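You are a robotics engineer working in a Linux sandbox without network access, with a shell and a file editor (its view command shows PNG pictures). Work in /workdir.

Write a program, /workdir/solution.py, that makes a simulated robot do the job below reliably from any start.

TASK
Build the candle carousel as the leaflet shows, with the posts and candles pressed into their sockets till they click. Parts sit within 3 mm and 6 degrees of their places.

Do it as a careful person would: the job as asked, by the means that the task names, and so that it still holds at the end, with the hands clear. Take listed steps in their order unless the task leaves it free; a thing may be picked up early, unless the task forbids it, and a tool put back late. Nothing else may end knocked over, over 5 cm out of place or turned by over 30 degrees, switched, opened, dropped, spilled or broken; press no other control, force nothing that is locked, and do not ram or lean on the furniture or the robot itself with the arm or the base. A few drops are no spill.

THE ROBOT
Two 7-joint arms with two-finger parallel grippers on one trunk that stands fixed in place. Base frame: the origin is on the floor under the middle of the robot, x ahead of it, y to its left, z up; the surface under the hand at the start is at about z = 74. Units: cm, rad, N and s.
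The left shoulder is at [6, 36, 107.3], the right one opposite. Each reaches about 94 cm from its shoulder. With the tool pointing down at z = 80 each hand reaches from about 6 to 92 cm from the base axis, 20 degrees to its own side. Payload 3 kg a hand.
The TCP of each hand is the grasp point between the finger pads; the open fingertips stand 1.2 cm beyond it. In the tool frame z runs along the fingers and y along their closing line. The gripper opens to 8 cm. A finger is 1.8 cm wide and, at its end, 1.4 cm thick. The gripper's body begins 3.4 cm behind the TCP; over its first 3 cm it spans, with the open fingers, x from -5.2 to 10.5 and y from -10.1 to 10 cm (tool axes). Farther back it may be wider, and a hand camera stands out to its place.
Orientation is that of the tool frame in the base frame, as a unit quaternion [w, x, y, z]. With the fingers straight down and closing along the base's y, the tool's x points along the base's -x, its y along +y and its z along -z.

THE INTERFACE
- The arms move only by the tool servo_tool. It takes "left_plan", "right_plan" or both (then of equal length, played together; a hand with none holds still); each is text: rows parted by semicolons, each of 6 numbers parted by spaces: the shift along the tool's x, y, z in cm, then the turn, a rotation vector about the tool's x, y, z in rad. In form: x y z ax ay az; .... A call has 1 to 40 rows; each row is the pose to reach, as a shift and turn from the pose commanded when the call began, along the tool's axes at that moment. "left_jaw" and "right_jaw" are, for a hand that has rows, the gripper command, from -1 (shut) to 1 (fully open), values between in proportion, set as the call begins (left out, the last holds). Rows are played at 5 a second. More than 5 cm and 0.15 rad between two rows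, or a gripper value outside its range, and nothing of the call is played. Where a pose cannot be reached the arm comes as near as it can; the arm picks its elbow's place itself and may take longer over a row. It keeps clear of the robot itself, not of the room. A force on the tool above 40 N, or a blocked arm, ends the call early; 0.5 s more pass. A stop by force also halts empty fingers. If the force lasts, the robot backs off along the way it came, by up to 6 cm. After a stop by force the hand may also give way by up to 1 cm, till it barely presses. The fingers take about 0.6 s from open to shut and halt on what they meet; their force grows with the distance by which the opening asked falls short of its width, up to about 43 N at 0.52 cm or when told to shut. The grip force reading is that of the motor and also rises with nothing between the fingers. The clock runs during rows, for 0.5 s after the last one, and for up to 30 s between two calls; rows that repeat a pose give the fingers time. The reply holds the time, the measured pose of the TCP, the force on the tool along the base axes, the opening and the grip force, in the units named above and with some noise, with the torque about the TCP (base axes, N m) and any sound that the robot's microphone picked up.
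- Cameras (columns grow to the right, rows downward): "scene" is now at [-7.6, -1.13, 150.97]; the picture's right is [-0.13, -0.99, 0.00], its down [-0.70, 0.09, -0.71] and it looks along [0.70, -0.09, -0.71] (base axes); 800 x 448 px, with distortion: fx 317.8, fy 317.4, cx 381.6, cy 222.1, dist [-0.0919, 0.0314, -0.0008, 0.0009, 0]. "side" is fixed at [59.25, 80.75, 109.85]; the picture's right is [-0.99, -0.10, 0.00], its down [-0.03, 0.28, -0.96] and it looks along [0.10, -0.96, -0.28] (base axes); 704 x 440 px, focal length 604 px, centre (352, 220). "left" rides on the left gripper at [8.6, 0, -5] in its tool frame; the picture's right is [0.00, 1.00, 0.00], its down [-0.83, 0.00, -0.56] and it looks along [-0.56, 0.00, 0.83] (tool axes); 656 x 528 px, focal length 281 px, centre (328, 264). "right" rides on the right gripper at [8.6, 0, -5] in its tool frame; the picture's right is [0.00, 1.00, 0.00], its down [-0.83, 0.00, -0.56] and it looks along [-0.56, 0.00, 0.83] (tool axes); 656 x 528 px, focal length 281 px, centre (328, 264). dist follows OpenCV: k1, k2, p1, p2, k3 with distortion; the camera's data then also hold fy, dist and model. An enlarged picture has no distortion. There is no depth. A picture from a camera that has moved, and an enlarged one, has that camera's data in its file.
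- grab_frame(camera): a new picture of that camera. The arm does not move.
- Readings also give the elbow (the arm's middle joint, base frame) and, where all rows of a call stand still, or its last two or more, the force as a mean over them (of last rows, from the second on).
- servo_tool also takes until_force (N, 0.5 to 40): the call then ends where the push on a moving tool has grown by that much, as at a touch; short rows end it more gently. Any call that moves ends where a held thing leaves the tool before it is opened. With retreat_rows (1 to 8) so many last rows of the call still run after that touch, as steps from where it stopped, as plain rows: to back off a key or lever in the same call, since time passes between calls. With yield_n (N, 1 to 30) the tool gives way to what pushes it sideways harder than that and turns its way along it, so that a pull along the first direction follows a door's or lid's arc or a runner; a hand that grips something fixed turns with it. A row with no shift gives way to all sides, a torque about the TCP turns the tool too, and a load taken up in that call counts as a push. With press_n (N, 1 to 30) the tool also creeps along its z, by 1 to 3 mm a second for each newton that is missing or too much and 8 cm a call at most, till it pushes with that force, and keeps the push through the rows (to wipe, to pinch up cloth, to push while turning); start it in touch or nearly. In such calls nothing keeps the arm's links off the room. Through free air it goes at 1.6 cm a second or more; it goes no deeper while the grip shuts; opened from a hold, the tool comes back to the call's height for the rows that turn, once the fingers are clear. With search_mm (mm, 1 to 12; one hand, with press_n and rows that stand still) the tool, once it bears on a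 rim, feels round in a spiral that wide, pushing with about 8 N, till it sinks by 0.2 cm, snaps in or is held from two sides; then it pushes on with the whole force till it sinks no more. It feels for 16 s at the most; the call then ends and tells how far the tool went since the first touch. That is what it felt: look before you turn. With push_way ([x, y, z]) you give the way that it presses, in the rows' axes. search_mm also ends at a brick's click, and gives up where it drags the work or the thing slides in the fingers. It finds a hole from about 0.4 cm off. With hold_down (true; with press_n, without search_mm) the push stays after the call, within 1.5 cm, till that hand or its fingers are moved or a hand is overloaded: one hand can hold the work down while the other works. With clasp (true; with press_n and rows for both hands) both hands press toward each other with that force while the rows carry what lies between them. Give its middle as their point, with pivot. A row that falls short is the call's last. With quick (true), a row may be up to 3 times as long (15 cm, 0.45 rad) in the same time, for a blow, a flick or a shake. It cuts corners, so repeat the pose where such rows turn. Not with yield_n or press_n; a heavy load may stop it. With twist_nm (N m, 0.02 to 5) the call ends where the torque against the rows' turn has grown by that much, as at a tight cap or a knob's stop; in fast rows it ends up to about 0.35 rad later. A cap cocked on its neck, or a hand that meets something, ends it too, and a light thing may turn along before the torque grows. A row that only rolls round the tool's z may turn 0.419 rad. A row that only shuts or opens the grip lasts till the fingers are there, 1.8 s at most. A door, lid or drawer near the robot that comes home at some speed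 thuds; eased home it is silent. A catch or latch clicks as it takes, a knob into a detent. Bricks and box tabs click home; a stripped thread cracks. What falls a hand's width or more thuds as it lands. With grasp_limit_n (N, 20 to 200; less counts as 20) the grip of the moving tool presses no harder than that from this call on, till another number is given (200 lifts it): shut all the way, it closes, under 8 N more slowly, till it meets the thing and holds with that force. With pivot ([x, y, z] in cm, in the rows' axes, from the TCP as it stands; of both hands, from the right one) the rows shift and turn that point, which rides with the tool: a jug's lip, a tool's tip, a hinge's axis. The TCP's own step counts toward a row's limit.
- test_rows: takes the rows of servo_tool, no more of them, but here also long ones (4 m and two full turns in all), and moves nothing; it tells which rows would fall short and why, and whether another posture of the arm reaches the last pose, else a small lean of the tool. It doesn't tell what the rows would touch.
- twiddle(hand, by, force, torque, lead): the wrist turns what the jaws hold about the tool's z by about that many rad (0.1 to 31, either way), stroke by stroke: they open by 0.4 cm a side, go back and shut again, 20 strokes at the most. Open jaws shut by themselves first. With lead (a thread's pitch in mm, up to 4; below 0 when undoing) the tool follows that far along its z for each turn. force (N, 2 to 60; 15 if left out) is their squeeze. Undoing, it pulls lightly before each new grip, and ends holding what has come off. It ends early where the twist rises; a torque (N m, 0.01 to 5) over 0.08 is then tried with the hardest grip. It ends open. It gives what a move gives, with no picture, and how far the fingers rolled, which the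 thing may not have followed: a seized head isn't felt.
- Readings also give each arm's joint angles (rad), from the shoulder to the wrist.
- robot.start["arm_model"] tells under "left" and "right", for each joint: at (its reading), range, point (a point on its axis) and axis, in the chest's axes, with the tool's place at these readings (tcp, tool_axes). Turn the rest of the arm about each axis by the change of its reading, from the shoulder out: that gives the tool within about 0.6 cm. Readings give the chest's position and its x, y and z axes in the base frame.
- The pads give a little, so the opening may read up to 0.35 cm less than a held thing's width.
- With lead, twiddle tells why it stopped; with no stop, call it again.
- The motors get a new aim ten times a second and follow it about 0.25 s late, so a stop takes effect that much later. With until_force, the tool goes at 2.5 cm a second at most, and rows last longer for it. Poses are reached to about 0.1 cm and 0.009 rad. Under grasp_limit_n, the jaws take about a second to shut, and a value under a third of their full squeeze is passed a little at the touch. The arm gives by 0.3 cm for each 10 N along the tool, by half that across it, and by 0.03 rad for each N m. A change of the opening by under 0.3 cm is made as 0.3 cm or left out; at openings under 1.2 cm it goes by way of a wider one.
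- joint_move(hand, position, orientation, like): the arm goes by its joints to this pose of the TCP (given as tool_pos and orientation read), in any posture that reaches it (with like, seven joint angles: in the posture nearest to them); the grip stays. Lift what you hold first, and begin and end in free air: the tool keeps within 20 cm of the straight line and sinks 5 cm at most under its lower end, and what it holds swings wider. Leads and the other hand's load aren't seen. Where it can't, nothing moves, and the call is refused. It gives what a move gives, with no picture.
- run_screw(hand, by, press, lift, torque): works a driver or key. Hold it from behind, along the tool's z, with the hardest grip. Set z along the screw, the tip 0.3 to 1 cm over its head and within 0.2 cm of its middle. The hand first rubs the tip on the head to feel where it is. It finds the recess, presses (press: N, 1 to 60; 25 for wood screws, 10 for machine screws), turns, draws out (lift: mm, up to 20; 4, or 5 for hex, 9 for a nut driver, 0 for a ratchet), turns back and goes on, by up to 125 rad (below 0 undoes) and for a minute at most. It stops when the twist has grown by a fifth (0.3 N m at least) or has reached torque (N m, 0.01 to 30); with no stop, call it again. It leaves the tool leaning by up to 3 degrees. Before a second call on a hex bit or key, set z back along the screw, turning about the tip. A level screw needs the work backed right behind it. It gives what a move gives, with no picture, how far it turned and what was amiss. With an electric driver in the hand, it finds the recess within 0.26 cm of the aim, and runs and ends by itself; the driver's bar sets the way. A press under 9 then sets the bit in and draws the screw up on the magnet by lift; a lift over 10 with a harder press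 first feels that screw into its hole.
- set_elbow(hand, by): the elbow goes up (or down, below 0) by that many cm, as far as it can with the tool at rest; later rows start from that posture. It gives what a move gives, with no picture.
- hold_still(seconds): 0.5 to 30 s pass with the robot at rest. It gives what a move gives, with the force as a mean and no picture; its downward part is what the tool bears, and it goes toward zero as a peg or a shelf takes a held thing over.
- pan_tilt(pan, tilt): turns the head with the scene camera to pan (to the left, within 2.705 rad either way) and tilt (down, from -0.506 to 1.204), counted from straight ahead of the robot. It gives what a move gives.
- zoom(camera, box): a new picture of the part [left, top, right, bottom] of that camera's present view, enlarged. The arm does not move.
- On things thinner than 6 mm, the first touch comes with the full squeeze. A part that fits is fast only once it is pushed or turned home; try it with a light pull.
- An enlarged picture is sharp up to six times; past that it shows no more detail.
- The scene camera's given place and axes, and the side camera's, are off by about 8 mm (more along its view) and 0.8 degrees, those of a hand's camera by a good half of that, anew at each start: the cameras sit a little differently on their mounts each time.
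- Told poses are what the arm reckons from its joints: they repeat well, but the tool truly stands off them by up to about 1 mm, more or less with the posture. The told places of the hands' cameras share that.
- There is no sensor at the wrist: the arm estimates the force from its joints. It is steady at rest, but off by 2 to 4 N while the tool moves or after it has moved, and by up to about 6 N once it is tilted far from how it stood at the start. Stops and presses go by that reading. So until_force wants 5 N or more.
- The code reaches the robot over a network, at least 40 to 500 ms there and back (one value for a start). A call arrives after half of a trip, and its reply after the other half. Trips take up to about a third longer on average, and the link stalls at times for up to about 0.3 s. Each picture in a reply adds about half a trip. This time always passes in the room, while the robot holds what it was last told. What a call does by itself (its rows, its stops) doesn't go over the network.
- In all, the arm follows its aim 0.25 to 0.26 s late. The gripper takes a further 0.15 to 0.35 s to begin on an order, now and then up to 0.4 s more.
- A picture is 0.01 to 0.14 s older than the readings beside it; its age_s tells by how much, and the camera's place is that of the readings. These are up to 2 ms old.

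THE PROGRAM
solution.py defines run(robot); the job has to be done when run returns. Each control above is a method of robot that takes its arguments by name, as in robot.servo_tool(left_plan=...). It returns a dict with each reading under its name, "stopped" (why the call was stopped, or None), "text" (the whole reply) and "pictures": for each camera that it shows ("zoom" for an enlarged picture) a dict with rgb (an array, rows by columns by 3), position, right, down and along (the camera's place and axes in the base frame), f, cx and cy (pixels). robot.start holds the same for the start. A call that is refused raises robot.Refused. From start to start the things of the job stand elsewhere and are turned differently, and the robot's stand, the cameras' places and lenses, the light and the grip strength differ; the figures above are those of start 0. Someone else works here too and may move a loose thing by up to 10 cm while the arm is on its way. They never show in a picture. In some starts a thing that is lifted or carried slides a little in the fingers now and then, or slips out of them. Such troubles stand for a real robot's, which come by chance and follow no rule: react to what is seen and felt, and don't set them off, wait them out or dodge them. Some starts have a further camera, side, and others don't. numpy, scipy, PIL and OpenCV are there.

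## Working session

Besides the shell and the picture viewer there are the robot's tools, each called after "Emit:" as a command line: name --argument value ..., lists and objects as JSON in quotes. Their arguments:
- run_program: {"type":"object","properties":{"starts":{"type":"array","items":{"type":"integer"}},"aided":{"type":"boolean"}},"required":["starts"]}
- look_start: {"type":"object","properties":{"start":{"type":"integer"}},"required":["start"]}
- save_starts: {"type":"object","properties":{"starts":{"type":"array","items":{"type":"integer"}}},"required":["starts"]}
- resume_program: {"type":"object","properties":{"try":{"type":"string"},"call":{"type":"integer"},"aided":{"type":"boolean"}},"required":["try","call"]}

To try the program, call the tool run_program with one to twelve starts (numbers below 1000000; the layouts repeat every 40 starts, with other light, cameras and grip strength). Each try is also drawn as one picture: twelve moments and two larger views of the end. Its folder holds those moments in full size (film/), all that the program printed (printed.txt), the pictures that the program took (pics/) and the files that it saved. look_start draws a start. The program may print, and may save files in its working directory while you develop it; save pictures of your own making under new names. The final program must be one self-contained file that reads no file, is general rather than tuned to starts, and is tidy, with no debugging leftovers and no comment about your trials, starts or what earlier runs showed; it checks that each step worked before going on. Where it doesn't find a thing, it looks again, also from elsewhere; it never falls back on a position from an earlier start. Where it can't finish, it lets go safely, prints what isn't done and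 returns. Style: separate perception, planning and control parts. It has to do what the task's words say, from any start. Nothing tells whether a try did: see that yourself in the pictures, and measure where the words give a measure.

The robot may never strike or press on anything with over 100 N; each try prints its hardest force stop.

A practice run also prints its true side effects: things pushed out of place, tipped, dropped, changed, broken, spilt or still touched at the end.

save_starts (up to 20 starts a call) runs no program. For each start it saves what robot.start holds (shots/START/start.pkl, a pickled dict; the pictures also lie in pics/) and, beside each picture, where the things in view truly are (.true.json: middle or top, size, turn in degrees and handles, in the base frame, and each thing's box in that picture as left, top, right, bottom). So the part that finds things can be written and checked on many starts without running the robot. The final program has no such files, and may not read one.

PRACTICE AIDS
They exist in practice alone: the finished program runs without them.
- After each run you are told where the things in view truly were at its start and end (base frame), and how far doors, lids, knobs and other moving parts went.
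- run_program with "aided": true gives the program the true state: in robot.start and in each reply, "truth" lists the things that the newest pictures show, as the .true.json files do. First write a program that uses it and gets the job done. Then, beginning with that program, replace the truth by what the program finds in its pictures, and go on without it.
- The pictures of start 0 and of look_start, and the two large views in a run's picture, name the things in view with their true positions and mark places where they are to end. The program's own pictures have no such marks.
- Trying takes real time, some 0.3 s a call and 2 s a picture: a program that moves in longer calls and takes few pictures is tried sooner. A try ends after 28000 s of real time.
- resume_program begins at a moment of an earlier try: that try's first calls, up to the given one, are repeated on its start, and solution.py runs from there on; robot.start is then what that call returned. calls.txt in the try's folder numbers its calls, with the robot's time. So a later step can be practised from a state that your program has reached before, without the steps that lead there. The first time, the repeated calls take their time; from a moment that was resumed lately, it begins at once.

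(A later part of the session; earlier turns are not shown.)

```bash
cd /workdir/dev/src; cat a_geom.py b_solids.py c_parts.py
```

```text
"""Builds the candle carousel as its leaflet shows.

The file has five parts: geometry, the shapes of the things, perception, planning and control,
followed by the job itself. Lengths are in cm, angles in rad, poses are 4 x 4 matrices.
"""
import copy
import functools
import itertools
import math

import cv2
import numpy as np
from numpy.linalg import inv
from scipy.spatial import ConvexHull, cKDTree
from scipy.spatial.distance import cdist
from scipy.spatial.transform import Rotation

# ======================================================================================
# Geometry
# ======================================================================================

DEG = math.pi / 180
EX, EY, EZ = np.eye(3)


def unit(v):
    v = np.asarray(v, float)
    return v / np.maximum(np.linalg.norm(v, axis=-1, keepdims=True), 1e-12)


def wrap(angle, period=2 * math.pi):
    return (angle + period / 2) % period - period / 2


def rot(vector):
    """Rotation matrix of a rotation vector."""
    return cv2.Rodrigues(np.asarray(vector, float))[0]


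def rotvec(matrix):
    return Rotation.from_matrix(matrix[:3, :3]).as_rotvec()


def swing(a, b):
    """The smallest rotation vector that turns direction a into direction b."""
    axis = np.cross(a, b)
    return unit(axis) * math.atan2(np.linalg.norm(axis), np.dot(a, b))


def pose(position=(0, 0, 0), rotation=None):
    result = np.eye(4)
    result[:3, 3] = position
    if rotation is not None:
        result[:3, :3] = rotation
    return result


def flat(x, y, z, yaw=0.0):
    """An upright pose."""
    return pose((x, y, z), rot(EZ * yaw))


def apply(frame, points):
    return np.asarray(points, float) @ frame[:3, :3].T + frame[:3, 3]


def shifted(frame, shift):
    return pose(frame[:3, 3] + shift, frame[:3, :3])


def turned(frame, vector, about):
    """The frame after a turn by a rotation vector about a point."""
    matrix = rot(vector)
    return pose(about + matrix @ (frame[:3, 3] - about), matrix @ frame[:3, :3])


def yaw_of(frame):
    return math.atan2(frame[1, 0] - frame[0, 1], frame[0, 0] + frame[1, 1])


def lean_of(frame):
    """Angle between the frame's z and the vertical."""
    return math.acos(np.clip(frame[2, 2], -1, 1))


def tilt_of(tool):
    """Angle between the fingers and straight down."""
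    return math.pi - lean_of(tool)


def drawn_back(tool, distance):
    return tool @ pose(-distance * EZ)


def tool_axes(heading, tilt=0.0):
    """Fingers down, tipped by tilt toward heading; the hand's camera looks toward heading."""
    return rot(EZ * heading) @ rot(-EY * tilt) @ np.diag([-1.0, 1.0, -1.0])


# ======================================================================================
# Shapes
# ======================================================================================

class Edges:
    """Sample points on edges, with their tangents and the normals of the two faces that meet."""

    def __init__(self, point, tangent, normal_a, normal_b, colour):
        count = len(point)
        self.point = np.reshape(point, (-1, 3))
        self.tangent, self.normal_a, self.normal_b = (
            np.broadcast_to(v, (count, 3)) for v in (tangent, normal_a, normal_b))
        self.colour = np.broadcast_to(colour, count)

    def fields(self):
        return self.point, self.tangent, self.normal_a, self.normal_b, self.colour

    def take(self, which):
        return Edges(*(field[which] for field in self.fields()))

    def moved(self, frame):
        turn = frame[:3, :3].T
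        return Edges(apply(frame, self.point), self.tangent @ turn, self.normal_a @ turn,
                     self.normal_b @ turn, self.colour)

    @staticmethod
    def join(many):
        many = [NO_EDGES, *many]
        return Edges(*(np.concatenate(field) for field in zip(*(e.fields() for e in many))))


NO_EDGES = Edges(np.zeros((0, 3)), EX, EX, EX, 0)
SAMPLE_STEP = 0.15


def spread(length, step=SAMPLE_STEP, most=40):
    """Evenly spread fractions of a length, clear of its two ends."""
    count = int(np.clip(length / step, 1, most))
    return (np.arange(count) + 0.5) / count


def line_edge(start, end, normal_a, normal_b, colour):
    start, end = np.asarray(start, float), np.asarray(end, float)
    along = spread(np.linalg.norm(end - start))[:, None]
    return Edges(start + along * (end - start), unit(end - start), normal_a, normal_b, colour)


def circle_edge(centre, radius, normal_a, normal_b, colour):
    """A level circle; each normal is given as (radial, vertical)."""
    angle = 2 * math.pi * spread(max(2 * math.pi * radius, 2.4), most=90)
    radial = np.c_[np.cos(angle), np.sin(angle), 0 * angle]
    return Edges(centre + radius * radial, np.cross(EZ, radial),
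                 normal_a[0] * radial + normal_a[1] * EZ,
                 normal_b[0] * radial + normal_b[1] * EZ, colour)


class Lathe:
    """A turned solid. Its profile runs in (radius, height) from its foot up and over its top."""
    CELL = 0.02

    def __init__(self, profile, colour, at=(0, 0)):
        self.profile = np.array(profile, float)
        self.colour = colour
        self.at = np.array([*at, 0.0])
        run = np.diff(self.profile, axis=0)
        self.normals = unit(np.c_[run[:, 1], -run[:, 0]])
        radius, low, high = self.profile[:, 0].max(), *np.sort(self.profile[:, 1])[[0, -1]]
        self.bounds = self.at + [[-radius, -radius, low], [radius, radius, high]]
        cells = np.round((self.profile - [0, low]) / self.CELL).astype(np.int32)
        self.mask = np.zeros(cells.max(0)[::-1] + 2, np.uint8)
        cv2.fillPoly(self.mask, [cells], 1)
        self.corners = Edges.join(
            circle_edge(self.at + z * EZ, r, a, b, colour)
            for (r, z), a, b in zip(self.profile[1:], self.normals, self.normals[1:])
            if a[0] * b[1] - a[1] * b[0] > 0.1 and r > 0.1)

    def contains(self, points):
        local = points - self.at
        column = np.round(np.hypot(local[:, 0], local[:, 1]) / self.CELL).astype(int)
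        row = np.round((local[:, 2] - self.bounds[0, 2]) / self.CELL).astype(int)
        return self.mask[np.clip(row, -1, len(self.mask) - 1),
                         np.minimum(column, self.mask.shape[1] - 1)] > 0

    def edges(self, eye):
        """The corners, and the lines where the curved faces turn away from the eye."""
        found = [self.corners]
        x, y, height = eye - self.at
        for start, end, (out, up) in zip(self.profile, self.profile[1:], self.normals):
            if out < 0.05:
                continue
            cosine = (start[0] - up * (height - start[1]) / out) / max(math.hypot(x, y), 1e-6)
            if abs(cosine) < 1:
                for angle in math.atan2(y, x) + math.acos(cosine) * np.array([-1, 1]):
                    radial = np.array([math.cos(angle), math.sin(angle), 0])
                    normal = out * radial + up * EZ
                    ends = [self.at + r * radial + z * EZ for r, z in (start, end)]
                    found.append(line_edge(*ends, normal, normal, self.colour))
        return Edges.join(found)

    def surface(self, step):
        points = []
        for start, end in zip(self.profile, self.profile[1:]):
            for share in np.r_[0, spread(np.linalg.norm(end - start), step)]:
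                r, z = start + share * (end - start)
                angle = 2 * math.pi * spread(2 * math.pi * r, min(step, r + 0.01), most=90)
                points.append(self.at + np.c_[r * np.cos(angle), r * np.sin(angle), z + 0 * angle])
        return np.concatenate(points)


class Block:
    """A convex solid, given by its corners."""

    def __init__(self, corners, colour):
        corners = np.array(corners, float)
        hull = ConvexHull(corners)
        self.colour = colour
        self.triangles = corners[hull.simplices]
        self.planes = np.unique(hull.equations.round(6), axis=0)
        self.tips = corners
        self.bounds = np.array([corners.min(0), corners.max(0)])
        normals = hull.equations[:, :3]
        self.corners = Edges.join(
            line_edge(*corners[np.delete(hull.simplices[face], side)], normals[face],
                      normals[other], colour)
            for face, others in enumerate(hull.neighbors) for side, other in enumerate(others)
            if face < other and normals[face] @ normals[other] < 0.995)

    @staticmethod
    def box(xs, ys, zs, colour):
        return Block(list(itertools.product(xs, ys, zs)), colour)

    def distance(self, points):
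        """A lower bound of each point's distance from the solid, below zero inside it."""
        return (points @ self.planes[:, :3].T + self.planes[:, 3]).max(-1)

    def contains(self, points):
        return self.distance(points) < 0

    def edges(self, eye):
        return self.corners

    def surface(self, step):
        points = []
        for a, b, c in self.triangles:
            count = math.ceil(max(np.linalg.norm(b - a), np.linalg.norm(c - a)) / step)
            i, j = np.triu_indices(count + 1)
            points.append(a + np.outer(i, b - a) / count + np.outer(count - j, c - a) / count)
        return np.concatenate(points)


class Shape:
    """Solids, the rims of holes in them, and solids that take up room but give no usable edges."""

    def __init__(self, solids, rims=(), plain=(), step=0.4):
        self.drawn = list(solids)
        self.solids = [*solids, *plain]
        self.rims = Edges.join(rims)
        surfaces = [solid.surface(step) for solid in self.solids]
        points = np.concatenate(surfaces)
        colours = np.repeat([solid.colour for solid in self.solids], [len(s) for s in surfaces])
        kept = np.unique(np.floor(points / step), axis=0, return_index=True)[1]
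        self.cloud, self.colours = points[kept], colours[kept]
        self.colour = np.bincount(self.colours).argmax()
        low = np.min([s.bounds[0] for s in self.solids], axis=0)
        high = np.max([s.bounds[1] for s in self.solids], axis=0)
        self.bounds = np.array([low, high])
        self.middle = (low + high) / 2
        self.radius = np.linalg.norm(high - low) / 2

    def edges(self, eye):
        return Edges.join([self.rims, *(solid.edges(eye) for solid in self.drawn)])

    def hides(self, points, eye):
        """Which of the points lie behind the shape as seen from the eye."""
        hidden = np.zeros(len(points), bool)
        length = np.linalg.norm(eye - points, axis=1)
        way = (eye - points) / length[:, None]
        way[np.abs(way) < 1e-9] = 1e-9
        for solid in self.solids:
            low, high = (solid.bounds[:, None] - points) / way
            enter = np.maximum(np.minimum(low, high).max(1), 0.12)
            leave = np.minimum(np.maximum(low, high).min(1), length)
            rays = np.flatnonzero((enter < leave) & ~hidden)
            if len(rays):
                along = enter[rays, None] + np.outer(leave[rays] - enter[rays], spread(2.4))
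                probes = points[rays, None] + along[..., None] * way[rays, None]
                hidden[rays] = solid.contains(probes.reshape(-1, 3)).reshape(len(rays), -1).any(1)
        return hidden


class Thing:
    """A shape at a pose in the base frame."""

    def __init__(self, shape, at):
        self.shape, self.at = shape, at

    def point(self, *local):
        return apply(self.at, local)

    @property
    def middle(self):
        return apply(self.at, self.shape.middle)

    @property
    def cloud(self):
        return apply(self.at, self.shape.cloud)

    def hides(self, points, eye):
        way = unit(points - eye)
        offset = self.middle - eye
        hidden = np.linalg.norm(np.cross(way, offset), axis=1) < self.shape.radius
        if hidden.any():
            back = inv(self.at)
            hidden[hidden] = self.shape.hides(apply(back, points[hidden]), apply(back, eye))
        return hidden


# ======================================================================================
# The kit and the hand
# ======================================================================================

WOOD, WALNUT, BRASS, TIMBER, RED, GREEN, GREY = range(7)    # TIMBER is wood of any shade
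TABLE = 74.0
WORK_AREA = (54, 94), (-58, 58)    # what the arms can reach of the table, in x and y
SIGNS = (-1, 1)
SIXTHS = np.arange(6) * 60 * DEG


def cup(outer, lip, bore, low, high, colour, at):
    """A socket with a chamfered mouth."""
    return Lathe([(bore, low), (outer, low), (outer, high), (lip, high),
                  (bore, high - lip + bore), (bore, low)], colour, at)


def square_rim(frame, half, colour):
    sides = [frame @ flat(0, 0, 0, quarter * 90 * DEG) for quarter in range(4)]
    return Edges.join(line_edge((half, -half, 0), (half, half, 0), EZ, -EX, colour).moved(side)
                      for side in sides)


POST_PLACES = [(7.6 * x, 0) for x in SIGNS]
CANDLE_PLACES = [(5.0 * x, 7.3 * y) for x in SIGNS for y in SIGNS]
TREE_PLACES = [(0, 3.7 * y) for y in SIGNS]
VANE_PLACES = [flat(0, 0, 17.0, angle) @ flat(2.2, 0, 0) for angle in SIXTHS]
SHOULDER = 13.5         # of a post, above its foot
SOCKET_FLOOR = 1.98     # above the base's foot
PIN_COLLAR = 2.45
SPINDLE_FOOT = 1.3      # above the turntable's foot
BLADE = [(3.0, 0.8), (8.35, 2.11), (8.85, 2.04), (9.17, 1.75), (9.68, 0.12)]

BASE_SHAPE = Shape(
    [Lathe([(0, 0), (10.68, 0), (10.78, 0.1), (10.78, 1.85), (10.63, 1.98), (0, 1.98)], WALNUT),
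     Lathe([(0, 1.98), (1.4, 1.98), (1.4, 2.45), (0.29, 2.45), (0.29, 3.3), (0.15, 3.55),
            (0, 3.55)], BRASS),
     *(cup(1.21, 0.85, 0.71, 1.98, 3.35, WOOD, at) for at in POST_PLACES),
     *(cup(0.95, 0.75, 0.63, 1.98, 3.35, BRASS, at) for at in CANDLE_PLACES)], step=0.5)
TURNTABLE_SHAPE = Shape(
    [Lathe([(0, 0), (5.4, 0), (5.4, 0.7), (0, 0.7)], WOOD),
     Lathe([(0.27, 0.7), (1.1, 0.7), (1.1, 3.0), (0.79, 3.0), (0.27, 2.4), (0.27, 0.7)], WOOD),
     *(cup(1.35, 1.12, 1.05, 0.7, 1.15, RED, at) for at in TREE_PLACES)])
TREE_SHAPE = Shape(
    [Lathe([(0, 0), (0.97, 0), (0.97, 1.7), (0, 1.7)], WALNUT),
     Lathe([(0, 1.7), (1.58, 1.7), (1.58, 2.34), (0.88, 3.12), (1.235, 3.12), (1.235, 3.72),
            (0.65, 4.42), (0.885, 4.42), (0.885, 5.0), (0.2, 6.15), (0, 6.15)], GREEN)], step=0.3)
POST_SHAPE = Shape(
    [Lathe([(0, 0), (0.59, 0), (0.69, 0.08), (0.69, SHOULDER), (0.39, SHOULDER), (0.39, 14.85),
            (0.18, 15.2), (0, 15.2)], WOOD)], step=0.3)
CANDLE_SHAPE = Shape(
    [Lathe([(0, 0), (0.5, 0), (0.59, 0.05), (0.59, 6.15), (0.16, 7.0), (0, 7.0)], RED)],
    plain=[Lathe([(0, 7.0), (0.06, 7.0), (0.06, 7.7), (0, 7.7)], GREY)], step=0.3)
CROSSBAR_SHAPE = Shape(
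    [Block.box((-9.2, 9.2), (-1.1, 1.1), (0, 1.2), RED)],
    [circle_edge(np.array([x, 0, z]), radius, (0, up), (-1, 0), RED)
     for x, radius in ((-7.6, 0.45), (0, 0.28), (7.6, 0.45)) for z, up in ((0, -1), (1.2, 1))])
SPINDLE_SHAPE = Shape(
    [Lathe([(0, 0), (0.06, 0), (0.225, 0.35), (0.225, 15.2), (0, 15.2)], BRASS),
     Lathe([(0, 15.2), (3.09, 15.2), (3.09, 17.0), (0, 17.0)], WOOD),
     Lathe([(0, 17.0), (0.68, 17.0), (0.68, 18.55), (0.3, 19.1), (0, 19.1)], RED)],
    [square_rim(place, 0.315, WOOD) for place in VANE_PLACES], step=0.3)
VANE_SHAPE = Shape(
    [Block([(x * half, y * half, z) for half, z in ((0.297, 0), (0.297, -1.04), (0.2, -1.19))
            for x in SIGNS for y in SIGNS], WOOD),
     Block.box((-0.48, 3.6), (-0.49, 0.49), (0, 1.1), WOOD),
     Block([rot(0.56 * EX) @ (x, y * half, 0.1 * z) + 0.55 * EZ
            for x, half in BLADE for y in SIGNS for z in SIGNS], WOOD)], step=0.3)


class Grip:
    """A point of a part that the fingers can take, and how far the tool may be tipped for it, in
    degrees and the best first. The shut fingers read up to the width, and up to give less."""

    def __init__(self, point, width, pitches=(0,), give=0.4):
        self.point, self.width, self.give = np.array(point, float), width, give
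        self.pitches = np.array(pitches) * DEG
        self.opening = width + 1.5


class Kind:
    """What is known of all parts of one kind. A part's z is up when it sits in its place.

    folds: how often it looks the same in a full turn about its z; 0 for a round part
    grips: those by which it can be put in its place
    spare: the grip for when it has fallen over, which leaves the others free
    falls: the directions in the part that can point down when it has fallen over
    twin: a turn about its middle after which it looks nearly the same
    entry: how far above its place it first meets what takes it
    window: the radius round its foot that has to be seen to line it up
    flats: whether the fingers must close along the part's y
    clicks: whether it has to be pressed home
    droop: how far it tips about its y in the play of its socket, in degrees"""

    def __init__(self, name, shape, folds, grips, spare=None, falls=(), twin=None, entry=0.0,
                 window=3.0, flats=False, clicks=False, droop=0.0):
        self.name, self.shape, self.folds = name, shape, folds
        self.grips, self.spare, self.twin = grips, spare, twin
        self.entry, self.window, self.flats, self.clicks = entry, window, flats, clicks
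        self.droop = pose(rotation=rot(droop * DEG * EY))
        self.proud = 0.45 if clicks else 0.25    # how high it may stand under a light push
        self.period = 2 * math.pi / folds if folds else 0.0
        self.long_axis = EX if flats else EZ
        self.lying = [self.resting(down) for down in falls]

    def resting(self, down):
        """A pose of the part on the table with this direction down."""
        turn = pose(rotation=rot(swing(unit(down), -EZ)))
        return shifted(turn, (TABLE - apply(turn, self.shape.cloud)[:, 2].min()) * EZ)

    def double(self, at):
        """The pose that is most easily mistaken for this one."""
        axis = (0, 0, 0.55) if self is VANE else self.shape.middle
        return at @ turned(np.eye(4), self.twin, np.array(axis))

    def things(self, at):
        return [Thing(self.shape, at)]


SPARE_PITCHES = (0, 15, -15, 30, -30)
END_OVER_END = math.pi * EY

BASE = Kind("base", BASE_SHAPE, 2, [Grip((7.6, 0, 3.5), 2.4)])
TURNTABLE = Kind("turntable", TURNTABLE_SHAPE, 2, [Grip((0, 0, 2.6), 2.2, (0, 12))],
                 entry=1.15, window=9.5)
TREE = Kind("tree", TREE_SHAPE, 0,
            [Grip((0, 0, 4.1), 2.47, (0, 10, 20, 30)), Grip((0, 0, 5.5), 1.77, (0, 10, 20))],
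            Grip((0, 0, 0.55), 1.94, SPARE_PITCHES), [(1, 0, 0.26)], entry=0.45, window=4.0)
POST = Kind("post", POST_SHAPE, 0, [Grip((0, 0, 12.4), 1.38, (25, 32, 15, 0))],
            Grip((0, 0, 5.5), 1.38, SPARE_PITCHES), [EX], END_OVER_END, entry=1.35, clicks=True)
CANDLE = Kind("candle", CANDLE_SHAPE, 0, [Grip((0, 0, 4.9), 1.18, (12, 20, 0))],
              Grip((0, 0, 1.4), 1.18, SPARE_PITCHES), [EX], END_OVER_END, entry=1.35, clicks=True)
CROSSBAR = Kind("crossbar", CROSSBAR_SHAPE, 2, [Grip((0, 0, 1.45), 2.2, (0, 10))],
                Grip((4.5, 0, 0.6), 2.3, SPARE_PITCHES, 1.5), [EY], math.pi / 2 * EX,
                entry=1.7, window=9.0, flats=True)
SPINDLE = Kind("spindle", SPINDLE_SHAPE, 6, [Grip((0, 0, 18.55), 1.36, (28, 33, 15, 0))],
               Grip((0, 0, 12.0), 0.45, SPARE_PITCHES, 0.35), [(1, 0, -0.195)], entry=13.1)
VANE = Kind("vane", VANE_SHAPE, 1, [Grip((1.9, 0, 1.3), 0.98, (0, 10, -10, 30, -30))],
            Grip((-0.2, 0, 0.55), 1.9, SPARE_PITCHES, 1.3),
            [(0, -0.4, 0.9), (0.15, 0.57, -0.81), (-0.11, 0.97, -0.21)], math.pi * EX,
            entry=1.2, window=3.8, flats=True, droop=3.5)


class Rack:
    """A wooden block that holds parts ready; slots are pairs of a kind and a pose."""

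    def __init__(self, name, size, slots):
        length, width, height = size
        self.name, self.slots = name, slots
        self.turns = (0, math.pi) if len({kind for kind, _ in slots}) > 1 else (0,)
        self.shape = Shape([Block.box((-length / 2, length / 2), (-width / 2, width / 2),
                                      (0, height), TIMBER)], step=0.6)

    def things(self, at):
        return [Thing(self.shape, at), *(Thing(kind.shape, at @ slot) for kind, slot in self.slots)]


RACKS = [
    Rack("post rack", (17.0, 4.0, 4.9),
         [(POST, flat(6.2, 0, 0.8)), (POST, flat(0.8, 0, 0.8)), (SPINDLE, flat(-6.1, 0, 0.75))]),
    Rack("vane rack", (26.0, 2.2, 3.55),
         [(VANE, flat(4.4 * i - 11, 0, 3.58, (90 if i % 2 else -90) * DEG) @ VANE.droop)
          for i in range(6)]),
    Rack("candle rack", (21.0, 3.6, 2.9),
         [(CANDLE, flat(x, 0, 0.8)) for x in (-8.25, -2.75, 2.75, 8.25)]),
]

OPEN = 8.0


@functools.lru_cache(maxsize=None)
def hand_shape(gap, camera=True):
    """The room that a hand takes at this opening, in its tool frame."""
    def taper(*sections):
        corners = [(x * half, y, z) for half, ys, z in sections for x in SIGNS for y in ys]
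        return Block(corners, GREY)

    solids = [taper((1.4, (-10.1, 10.1), -3.4), (2.1, (-10.1, 10.1), -5),
                    (2.9, (-10.1, 10.1), -9.8)),
              Block.box((-5.2, -2), (-1.4, 1.4), (-9, -4.1), GREY),
              Block.box((-4.8, 4.8), (-4.8, 4.8), (-26, -9.8), GREY)]
    if camera:
        solids.append(Block.box((2, 10.5), (-2.3, 2.3), (-9, -3.8), GREY))
    for side in SIGNS:
        def across(inner, outer):
            return side * (gap / 2 + inner), side * (gap / 2 + outer)

        solids += [taper((0.6, across(0, 1.4), 1.25), (0.9, across(0, 1.4), 0.95),
                         (0.9, across(0, 1.4), -0.5)),
                   taper((0.9, across(0.7, 1.5), -0.5), (1.05, across(1.2, 2.7), -2.3),
                         (1.05, across(1.2, 2.7), -3.4))]
    return Shape([], plain=solids, step=0.6)
```

```bash
cd /workdir/dev/src; cat d_vision.py
```

```text
# ======================================================================================
# Perception
# ======================================================================================

def ramp(value, low, high):
    return np.clip((value - low) / (high - low), 0, 1)


def likeness(rgb):
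    """For white-balanced pixels, how much each looks like each of the colours, from 0 to 1."""
    logs = np.log(np.maximum(rgb, 0) + 4)
    red, blue = logs[..., 0] - logs[..., 1], logs[..., 2] - logs[..., 1]
    warm = ramp(red, 0.0, 0.1) * ramp(-red, -0.65, -0.5)
    walnut = ramp(red + 0.45 * blue, 0.11, 0.18) * ramp(-rgb[..., 1], -125, -100)
    like = {
        WOOD: warm * ramp(-blue, 0.13, 0.23) * (1 - walnut) * ramp(blue, -1.0, -0.75),
        WALNUT: warm * ramp(red, 0.12, 0.2) * walnut,
        BRASS: warm * ramp(-blue, 0.4, 0.65),
        TIMBER: warm * ramp(-blue, 0.13, 0.23),
        RED: ramp(red, 0.45, 0.7),
        GREEN: ramp(-red, 0.12, 0.28) * ramp(-blue, 0.0, 0.15),
        GREY: ramp(-np.hypot(red, blue), -0.2, -0.12),
    }
    return np.stack([like[colour] for colour in sorted(like)], -1).astype(np.float32)


class View:
    """An undistorted, white-balanced picture and the pose of its camera."""

    def __init__(self, picture, fix=np.eye(4), white=128.0, blockers=()):
        self.blockers = list(blockers)    # the hands, as they stood when it was taken
        axes = np.c_[picture["right"], picture["down"], picture["along"]]
        self.at = pose(picture["position"], Rotation.from_matrix(axes).as_matrix()) @ fix
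        self.focal = float(picture["f"])
        self.centre = np.array([picture["cx"], picture["cy"]]) - 0.5
        self.rgb = (picture["rgb"] * (128 / np.asarray(white))).astype(np.float32)
        self.size = np.array(self.rgb.shape[1::-1])
        self.maps = {}

    @property
    def eye(self):
        return self.at[:3, 3]

    def project(self, points):
        """Pixel coordinates and depths."""
        local = (points - self.eye) @ self.at[:3, :3]
        depth = np.maximum(local[..., 2], 0.1)
        return self.centre + self.focal * local[..., :2] / depth[..., None], depth

    def shows(self, pixels, margin=0):
        return ((pixels >= margin) & (pixels <= self.size - 1 - margin)).all(-1)

    def merit(self, points):
        """How well the view shows these points: whole, large and clear of its own fingers."""
        pixels, depth = self.project(points)
        slope = np.abs(pixels - self.centre) / self.focal
        fingers = (pixels[:, 1] > self.centre[1] + 0.3 * self.focal) & (slope[:, 0] > 0.3)
        return np.mean(self.shows(pixels) & ~fingers) ** 4 * np.mean(self.focal / depth) ** 0.5

    def window(self, points, margin):
        """The box of the picture's own proportions that shows the points with a margin."""
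        pixels, depth = self.project(np.atleast_2d(points))
        border = (margin * self.focal / depth)[:, None]
        low = np.clip((pixels - border).min(0), 0, self.size)
        high = np.clip((pixels + border).max(0), 0, self.size)
        half = self.size / 2 * max(((high - low) / self.size).max(), 1 / 6)
        middle = np.clip((low + high) / 2, half, self.size - half)
        return [float(value) for value in (*(middle - half), *(middle + half))]

    def sample(self, pixels):
        """Colours at a two-dimensional array of pixel coordinates."""
        return cv2.remap(self.rgb, pixels.astype(np.float32), None, cv2.INTER_LINEAR,
                         borderMode=cv2.BORDER_REPLICATE)

    def like(self, pixels, colour, blur):
        """How much the picture, blurred by so many pixels, shows the colour at the pixels."""
        level = max(0, round(2 * math.log2(max(blur, 0.7) / 0.7)))
        if level not in self.maps:
            maps = likeness(cv2.GaussianBlur(self.rgb, (0, 0), 0.6))
            maps = cv2.GaussianBlur(maps, (0, 0), 0.7 * 2 ** (level / 2))
            self.maps[level] = np.pad(maps, ((0, 1), (0, 1), (0, 0)))
        cell = np.clip(np.round(pixels), -1, self.size).astype(int)
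        return self.maps[level][cell[..., 1], cell[..., 0], colour]


def without(view, things):
    """The view with these things painted over in the table's colour."""
    like = likeness(cv2.GaussianBlur(view.rgb, (0, 0), 0.6))
    view = copy.copy(view)
    view.rgb, view.maps = view.rgb.copy(), {}
    for thing in things:
        pixels, depth = view.project(thing.cloud)
        size = 2 * math.ceil(min(0.45 * view.focal / np.median(depth), 40)) + 1
        for colour in set(thing.shape.colours):
            columns, rows = pixels[view.shows(pixels) & (thing.shape.colours == colour)].T
            dots = np.zeros(like.shape[:2], np.uint8)
            dots[rows.astype(int), columns.astype(int)] = 1
            covered = cv2.dilate(dots, np.ones((size, size))) > 0
            view.rgb[covered & (like[..., colour] > 0.1)] = 128
    return view


def table_colour(view):
    """The colour of the bare table, which fills most of the work area in the view."""
    pixels = view.project(grid(*WORK_AREA, 0.7) + TABLE * EZ)[0]
    colours = view.sample(pixels[view.shows(pixels)][None])[0]
    middle = np.median(colours, axis=0)
    for spread_of_table in (0.3, 0.2, 0.12):
        ratio = np.log((colours + 1) / middle)
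        near = np.abs(ratio - 0.6 * ratio.mean(1, keepdims=True)).max(1) < spread_of_table
        middle = np.median(colours[near], axis=0)
    return middle


def some(indices, most):
    """At most so many of the indices, evenly spread."""
    return indices[np.linspace(0, len(indices) - 1, min(most, len(indices))).astype(int)]


def visible_edges(view, thing, blockers=(), most=450):
    """The thing's edges that the view shows, and which of them are outlines rather than creases."""
    edges = thing.shape.edges(apply(inv(thing.at), view.eye)).moved(thing.at)
    way = unit(view.eye - edges.point)
    facing = np.sort([(way * edges.normal_a).sum(1), (way * edges.normal_b).sum(1)], axis=0)
    outline = facing[0] < 0.02
    sharp = (edges.normal_a * edges.normal_b).sum(1) < 0.75
    usable = (facing[1] > -0.02) & (outline | sharp)
    usable &= np.abs((way * edges.tangent).sum(1)) < 0.97
    chosen = some(np.flatnonzero(usable & view.shows(view.project(edges.point)[0], 4)), most)
    lifted = edges.point + 0.06 * unit(edges.normal_a + edges.normal_b)
    for blocker in dict.fromkeys([thing, *blockers, *view.blockers]):
        chosen = chosen[~blocker.hides(lifted[chosen], view.eye)]
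    return edges.take(chosen), outline[chosen]


def across_edges(view, edges):
    """Unit vectors square to each edge and to the line of sight, pointing off the solid."""
    across = unit(np.cross(edges.tangent, view.eye - edges.point))
    outward = (across * (edges.normal_a + edges.normal_b)).sum(1)
    return across * np.where(outward < 0, -1, 1)[:, None]


class Template:
    """Points that a view should show in the colours of some things, and points beside the things
    that it should not."""

    def __init__(self, view, things, margin, blockers=()):
        self.view = view
        self.blur = 0.6 * margin * view.focal / view.project(things[0].middle)[1]
        points, colours, sides = [], [], []
        most = 400 // len(things)
        for thing in things:
            edges, outline = visible_edges(view, thing, [*things, *blockers], most)
            points.append((edges.point + margin * across_edges(view, edges))[outline])
            colours.append(edges.colour[outline])
            sides.append(np.full(outline.sum(), -1))
            own = thing.shape.colours
            chosen = np.concatenate([some(np.flatnonzero(own == colour), most // 2)
                                     for colour in set(own) - {GREY}])
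            cloud = thing.cloud
            for blocker in (*things, *blockers, *view.blockers):
                chosen = chosen[~blocker.hides(cloud[chosen], view.eye)]
            points.append(cloud[chosen])
            colours.append(own[chosen])
            sides.append(np.ones(len(chosen), int))
        self.points, self.colours, sides = map(np.concatenate, (points, colours, sides))
        group = 2 * self.colours + (sides > 0)
        share = np.maximum(np.bincount(group)[group], 12) * len(set(self.colours))
        self.weights = sides / share

    def scores(self, shifts):
        """From -1 to 1, how well the picture shows the things at each of these shifts."""
        pixels = self.view.project(self.points + np.asarray(shifts)[:, None])[0]
        return self.view.like(pixels, self.colours, self.blur) @ self.weights


def grid(xs, ys, step):
    """Level shifts that cover these ranges."""
    steps = [np.linspace(low, high, round((high - low) / step) + 1) for low, high in (xs, ys)]
    return np.array([(x, y, 0.0) for x in steps[0] for y in steps[1]])


def lattice(axes, span, step):
    """Shifts of up to span either way along each of these directions."""
    steps = np.linspace(-span, span, 2 * round(span / step) + 1)
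    return np.array(list(itertools.product(steps, repeat=len(axes)))) @ np.array(axes)


def best_match(views, build, poses, shifts, margin, blockers=()):
    """The score and the pose of the best match among the poses, each tried at all the shifts.

    build(pose) gives the things to look for."""
    scores = np.array([np.mean([Template(view, build(at), margin, blockers).scores(shifts)
                                for view in views], axis=0) for at in poses])
    which, shift = np.unravel_index(scores.argmax(), scores.shape)
    return scores.max(), shifted(poses[which], shifts[shift])


def apart(matches, count, distance):
    """The best few of these scored poses that are not at the same place."""
    chosen = []
    for score, at in sorted(matches, key=lambda match: -match[0]):
        if len(chosen) < count and all(math.dist(at[:3, 3], other[:3, 3]) > distance
                                       for _, other in chosen):
            chosen.append((score, at))
    return chosen


def scan(view, shape, rest, period, places, count):
    """The likeliest of these places for a shape that lies as rest does, turned about the
    vertical. It looks the same after a turn by period; 0 stands for any turn."""
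    cloud = apply(rest, shape.cloud)
    anchor = cloud[shape.colours == shape.colour].mean(0)
    rest = shifted(rest, -anchor * (1, 1, 0))
    radius = np.linalg.norm((cloud - anchor)[:, :2], axis=1).max()
    yaws = np.arange(0, period, min(1.6 / radius, 0.5)) if period else [0.0]
    pixels, depth = view.project(places + anchor[2] * EZ)
    places = places[view.like(pixels, shape.colour, np.median(view.focal / depth) * 0.6) > 0.1]
    matches = []
    cells = np.floor(places / 18)
    for cell in np.unique(cells, axis=0):
        inside = places[(cells == cell).all(1)]
        middle = inside.mean(0)
        for yaw in yaws:
            at = flat(*middle, yaw) @ rest
            scores = Template(view, [Thing(shape, at)], 0.8).scores(inside - middle)
            matches += [(scores[i], shifted(at, inside[i] - middle))
                        for i in scores.argsort()[-12:]]
    return [at for _, at in apart(matches, count, 3)]


def best_views(views, thing):
    cloud = thing.cloud[::20]
    return sorted(views, key=lambda view: -view.merit(cloud))[:4]


def confirm(views, build, at, margin, span=1.2, turn=0.06):
    """The score and the pose of the best match within a span and a turn of a pose, in the views
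    that show it best."""
    ranked = best_views(views, build(at)[0])
    poses = [turned(at, yaw * EZ, at[:3, 3]) for yaw in np.arange(-turn, turn + 0.01, 0.06)]
    return best_match(ranked, build, poses, grid((-span, span), (-span, span), 0.4), margin)


def climb(views, kind, at, blockers):
    """Turns and shifts a pose in ever smaller steps, as long as it matches the views better."""
    for step, span in ((0.5, 2.0), (0.3, 0.9), (0.2, 0.4)):
        angle = min(3 * step / kind.shape.radius, 0.3)
        for _ in range(4):
            middle, before = apply(at, kind.shape.middle), at
            turns = [sign * angle * axis for axis in at[:3, :3].T[:3 if kind.folds else 2]
                     for sign in SIGNS]
            poses = [at, *(turned(at, turn, middle) for turn in turns)]
            score, at = best_match(views, kind.things, poses, lattice(np.eye(3), span, step),
                                   step, blockers)
            if np.allclose(at[:3, :3], before[:3, :3]):
                break
    return score, at


class Freedom:
    """Six unknowns of a fit: a shift and a turn that move things or views together.

    Each rider comes with the frame that the unknowns are counted in. The sigmas tell how far
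    each unknown is expected to be from zero."""

    def __init__(self, sigmas, *riders):
        self.sigmas = np.maximum(sigmas, 1e-5)
        self.riders = {rider: inv(rider.at) @ frame for rider, frame in riders}
        self.total = np.eye(4)

    @property
    def value(self):
        return np.r_[self.total[:3, 3], rotvec(self.total)]

    def step(self, change):
        motion = pose(change[:3], rot(change[3:]))
        self.total = self.total @ motion
        for rider, offset in self.riders.items():
            rider.at = rider.at @ offset @ motion @ inv(offset)

    def effect(self, rider, points, gradient):
        """How the unknowns change the measurements that have these gradients at these points."""
        if rider not in self.riders:
            return np.zeros((len(points), 6))
        frame = rider.at @ self.riders[rider]
        moment = np.cross(points - frame[:3, 3], gradient)
        return np.hstack([gradient @ frame[:3, :3], moment @ frame[:3, :3]])


class EdgeSearch:
    """The colour steps found along short lines across the edges of one thing in one view."""

    def __init__(self, view, thing, blockers, reach):
        self.view, self.thing = view, thing
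        edges, self.outline = visible_edges(view, thing, blockers)
        self.count = len(edges.point)
        if not self.count:
            return
        self.points = edges.point
        self.pixels, depth = view.project(edges.point)
        self.scale = float(np.median(view.focal / depth))
        along = unit(view.project(edges.point + 0.01 * edges.tangent)[0] - self.pixels)
        self.across = along[:, ::-1] * [1, -1]
        outward = view.project(edges.point + 0.01 * across_edges(view, edges))[0] - self.pixels
        self.across *= np.where((outward * self.across).sum(1) < 0, -1, 1)[:, None]
        inward = -((self.pixels - view.centre) * self.across).sum(1) / view.focal
        self.gradient = (np.c_[self.across, inward] @ view.at[:3, :3].T
                         * (view.focal / depth)[:, None])
        self.noise = math.hypot(0.45, 0.012 * self.scale)
        self._find_steps(along, edges.colour, int(np.clip(reach * self.scale, 4, 70)))

    def _find_steps(self, along, colour, reach):
        offsets = np.arange(-reach - 3, reach + 4)
        lines = self.pixels[:, None] + offsets[:, None] * self.across[:, None]
        profile = sum(self.view.sample(lines + 1.3 * k * along[:, None]) for k in (-1, 0, 1)) / 3
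        profile = cv2.GaussianBlur(profile, (5, 1), 0.8)
        slope = np.gradient(profile, axis=1)
        level = cv2.blur(profile.mean(2), (7, 1)) + 20
        strength = np.hypot(slope.mean(2), 2.5 * slope.std(2)) / level
        before, middle, after = strength[:, 2:-4], strength[:, 3:-3], strength[:, 4:-2]
        like = likeness(profile)
        like[..., :RED] += 0.5 * like[..., :RED].max(-1, keepdims=True)
        like[..., BRASS] = np.maximum(like[..., BRASS], 0.5 * like[..., RED])    # it mirrors
        like = np.minimum(like[np.arange(self.count), :, colour], 1)
        inside, outside = like[:, :-6], like[:, 6:]
        fitting = np.where(self.outline[:, None], (0.1 + 0.9 * inside) * (1 - 0.6 * outside),
                           0.1 + 0.4 * np.maximum(inside, outside))
        peak = (middle > before) & (middle >= after) & self.view.shows(lines[:, 3:-3], 2)
        self.weights = peak * fitting * middle ** 2 / (middle ** 2 + 0.035 ** 2)
        bend = np.minimum(before + after - 2 * middle, -1e-9)
        self.places = offsets[3:-3] + np.clip(0.5 * (before - after) / bend, -0.5, 0.5)

    def pull(self, expected, width):
        """Where the steps near the expected offsets lie, and how sure each of them is."""
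        near = self.weights * np.exp(-0.5 * ((self.places - expected[:, None]) / width) ** 2)
        total = near.sum(1) + 1e-9
        return (near * self.places).sum(1) / total, total ** 2 / (total ** 2 + 0.12 ** 2)

    def support(self):
        """The share of the outline that has a step right where it should."""
        if not self.count or not self.outline.any():
            return 0.0
        return float(self.pull(np.zeros(self.count), 2 * self.noise)[1][self.outline].mean())


def fit_edges(views, things, freedoms, blockers=(), reach=0.5):
    """Moves the freedoms' riders till the things' edges lie on the pictures' colour steps.

    Returns the searches of the last round."""
    prior = np.concatenate([freedom.sigmas for freedom in freedoms]) ** -2
    for span in (reach, max(reach / 2.5, 0.1), 0.1, 0):
        searches = [EdgeSearch(view, thing, [*things, *blockers], span)
                    for view in views for thing in things]
        searches = [search for search in searches if search.count >= 6]
        if not span or not searches:
            break
        jacobians = [np.hstack([f.effect(s.thing, s.points, s.gradient)
                                - f.effect(s.view, s.points, s.gradient) for f in freedoms])
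                     for s in searches]
        so_far = np.concatenate([freedom.value for freedom in freedoms])
        change = np.zeros(len(prior))
        for share in np.repeat(0.5 * 0.62 ** np.arange(5), 2):
            normal, right = np.diag(prior), -prior * so_far
            for search, jacobian in zip(searches, jacobians):
                width = max(share * span * search.scale, 1.6 * search.noise)
                target, sure = search.pull(jacobian @ change, width)
                weight = sure * min(1, 40 / search.count) / (search.noise ** 2 + (width / 4) ** 2)
                normal += jacobian.T @ (weight[:, None] * jacobian)
                right += jacobian.T @ (weight * target)
            change = np.linalg.solve(normal, right)
        for freedom, part in zip(freedoms, change.reshape(-1, 6)):
            freedom.step(part)
    return searches
```

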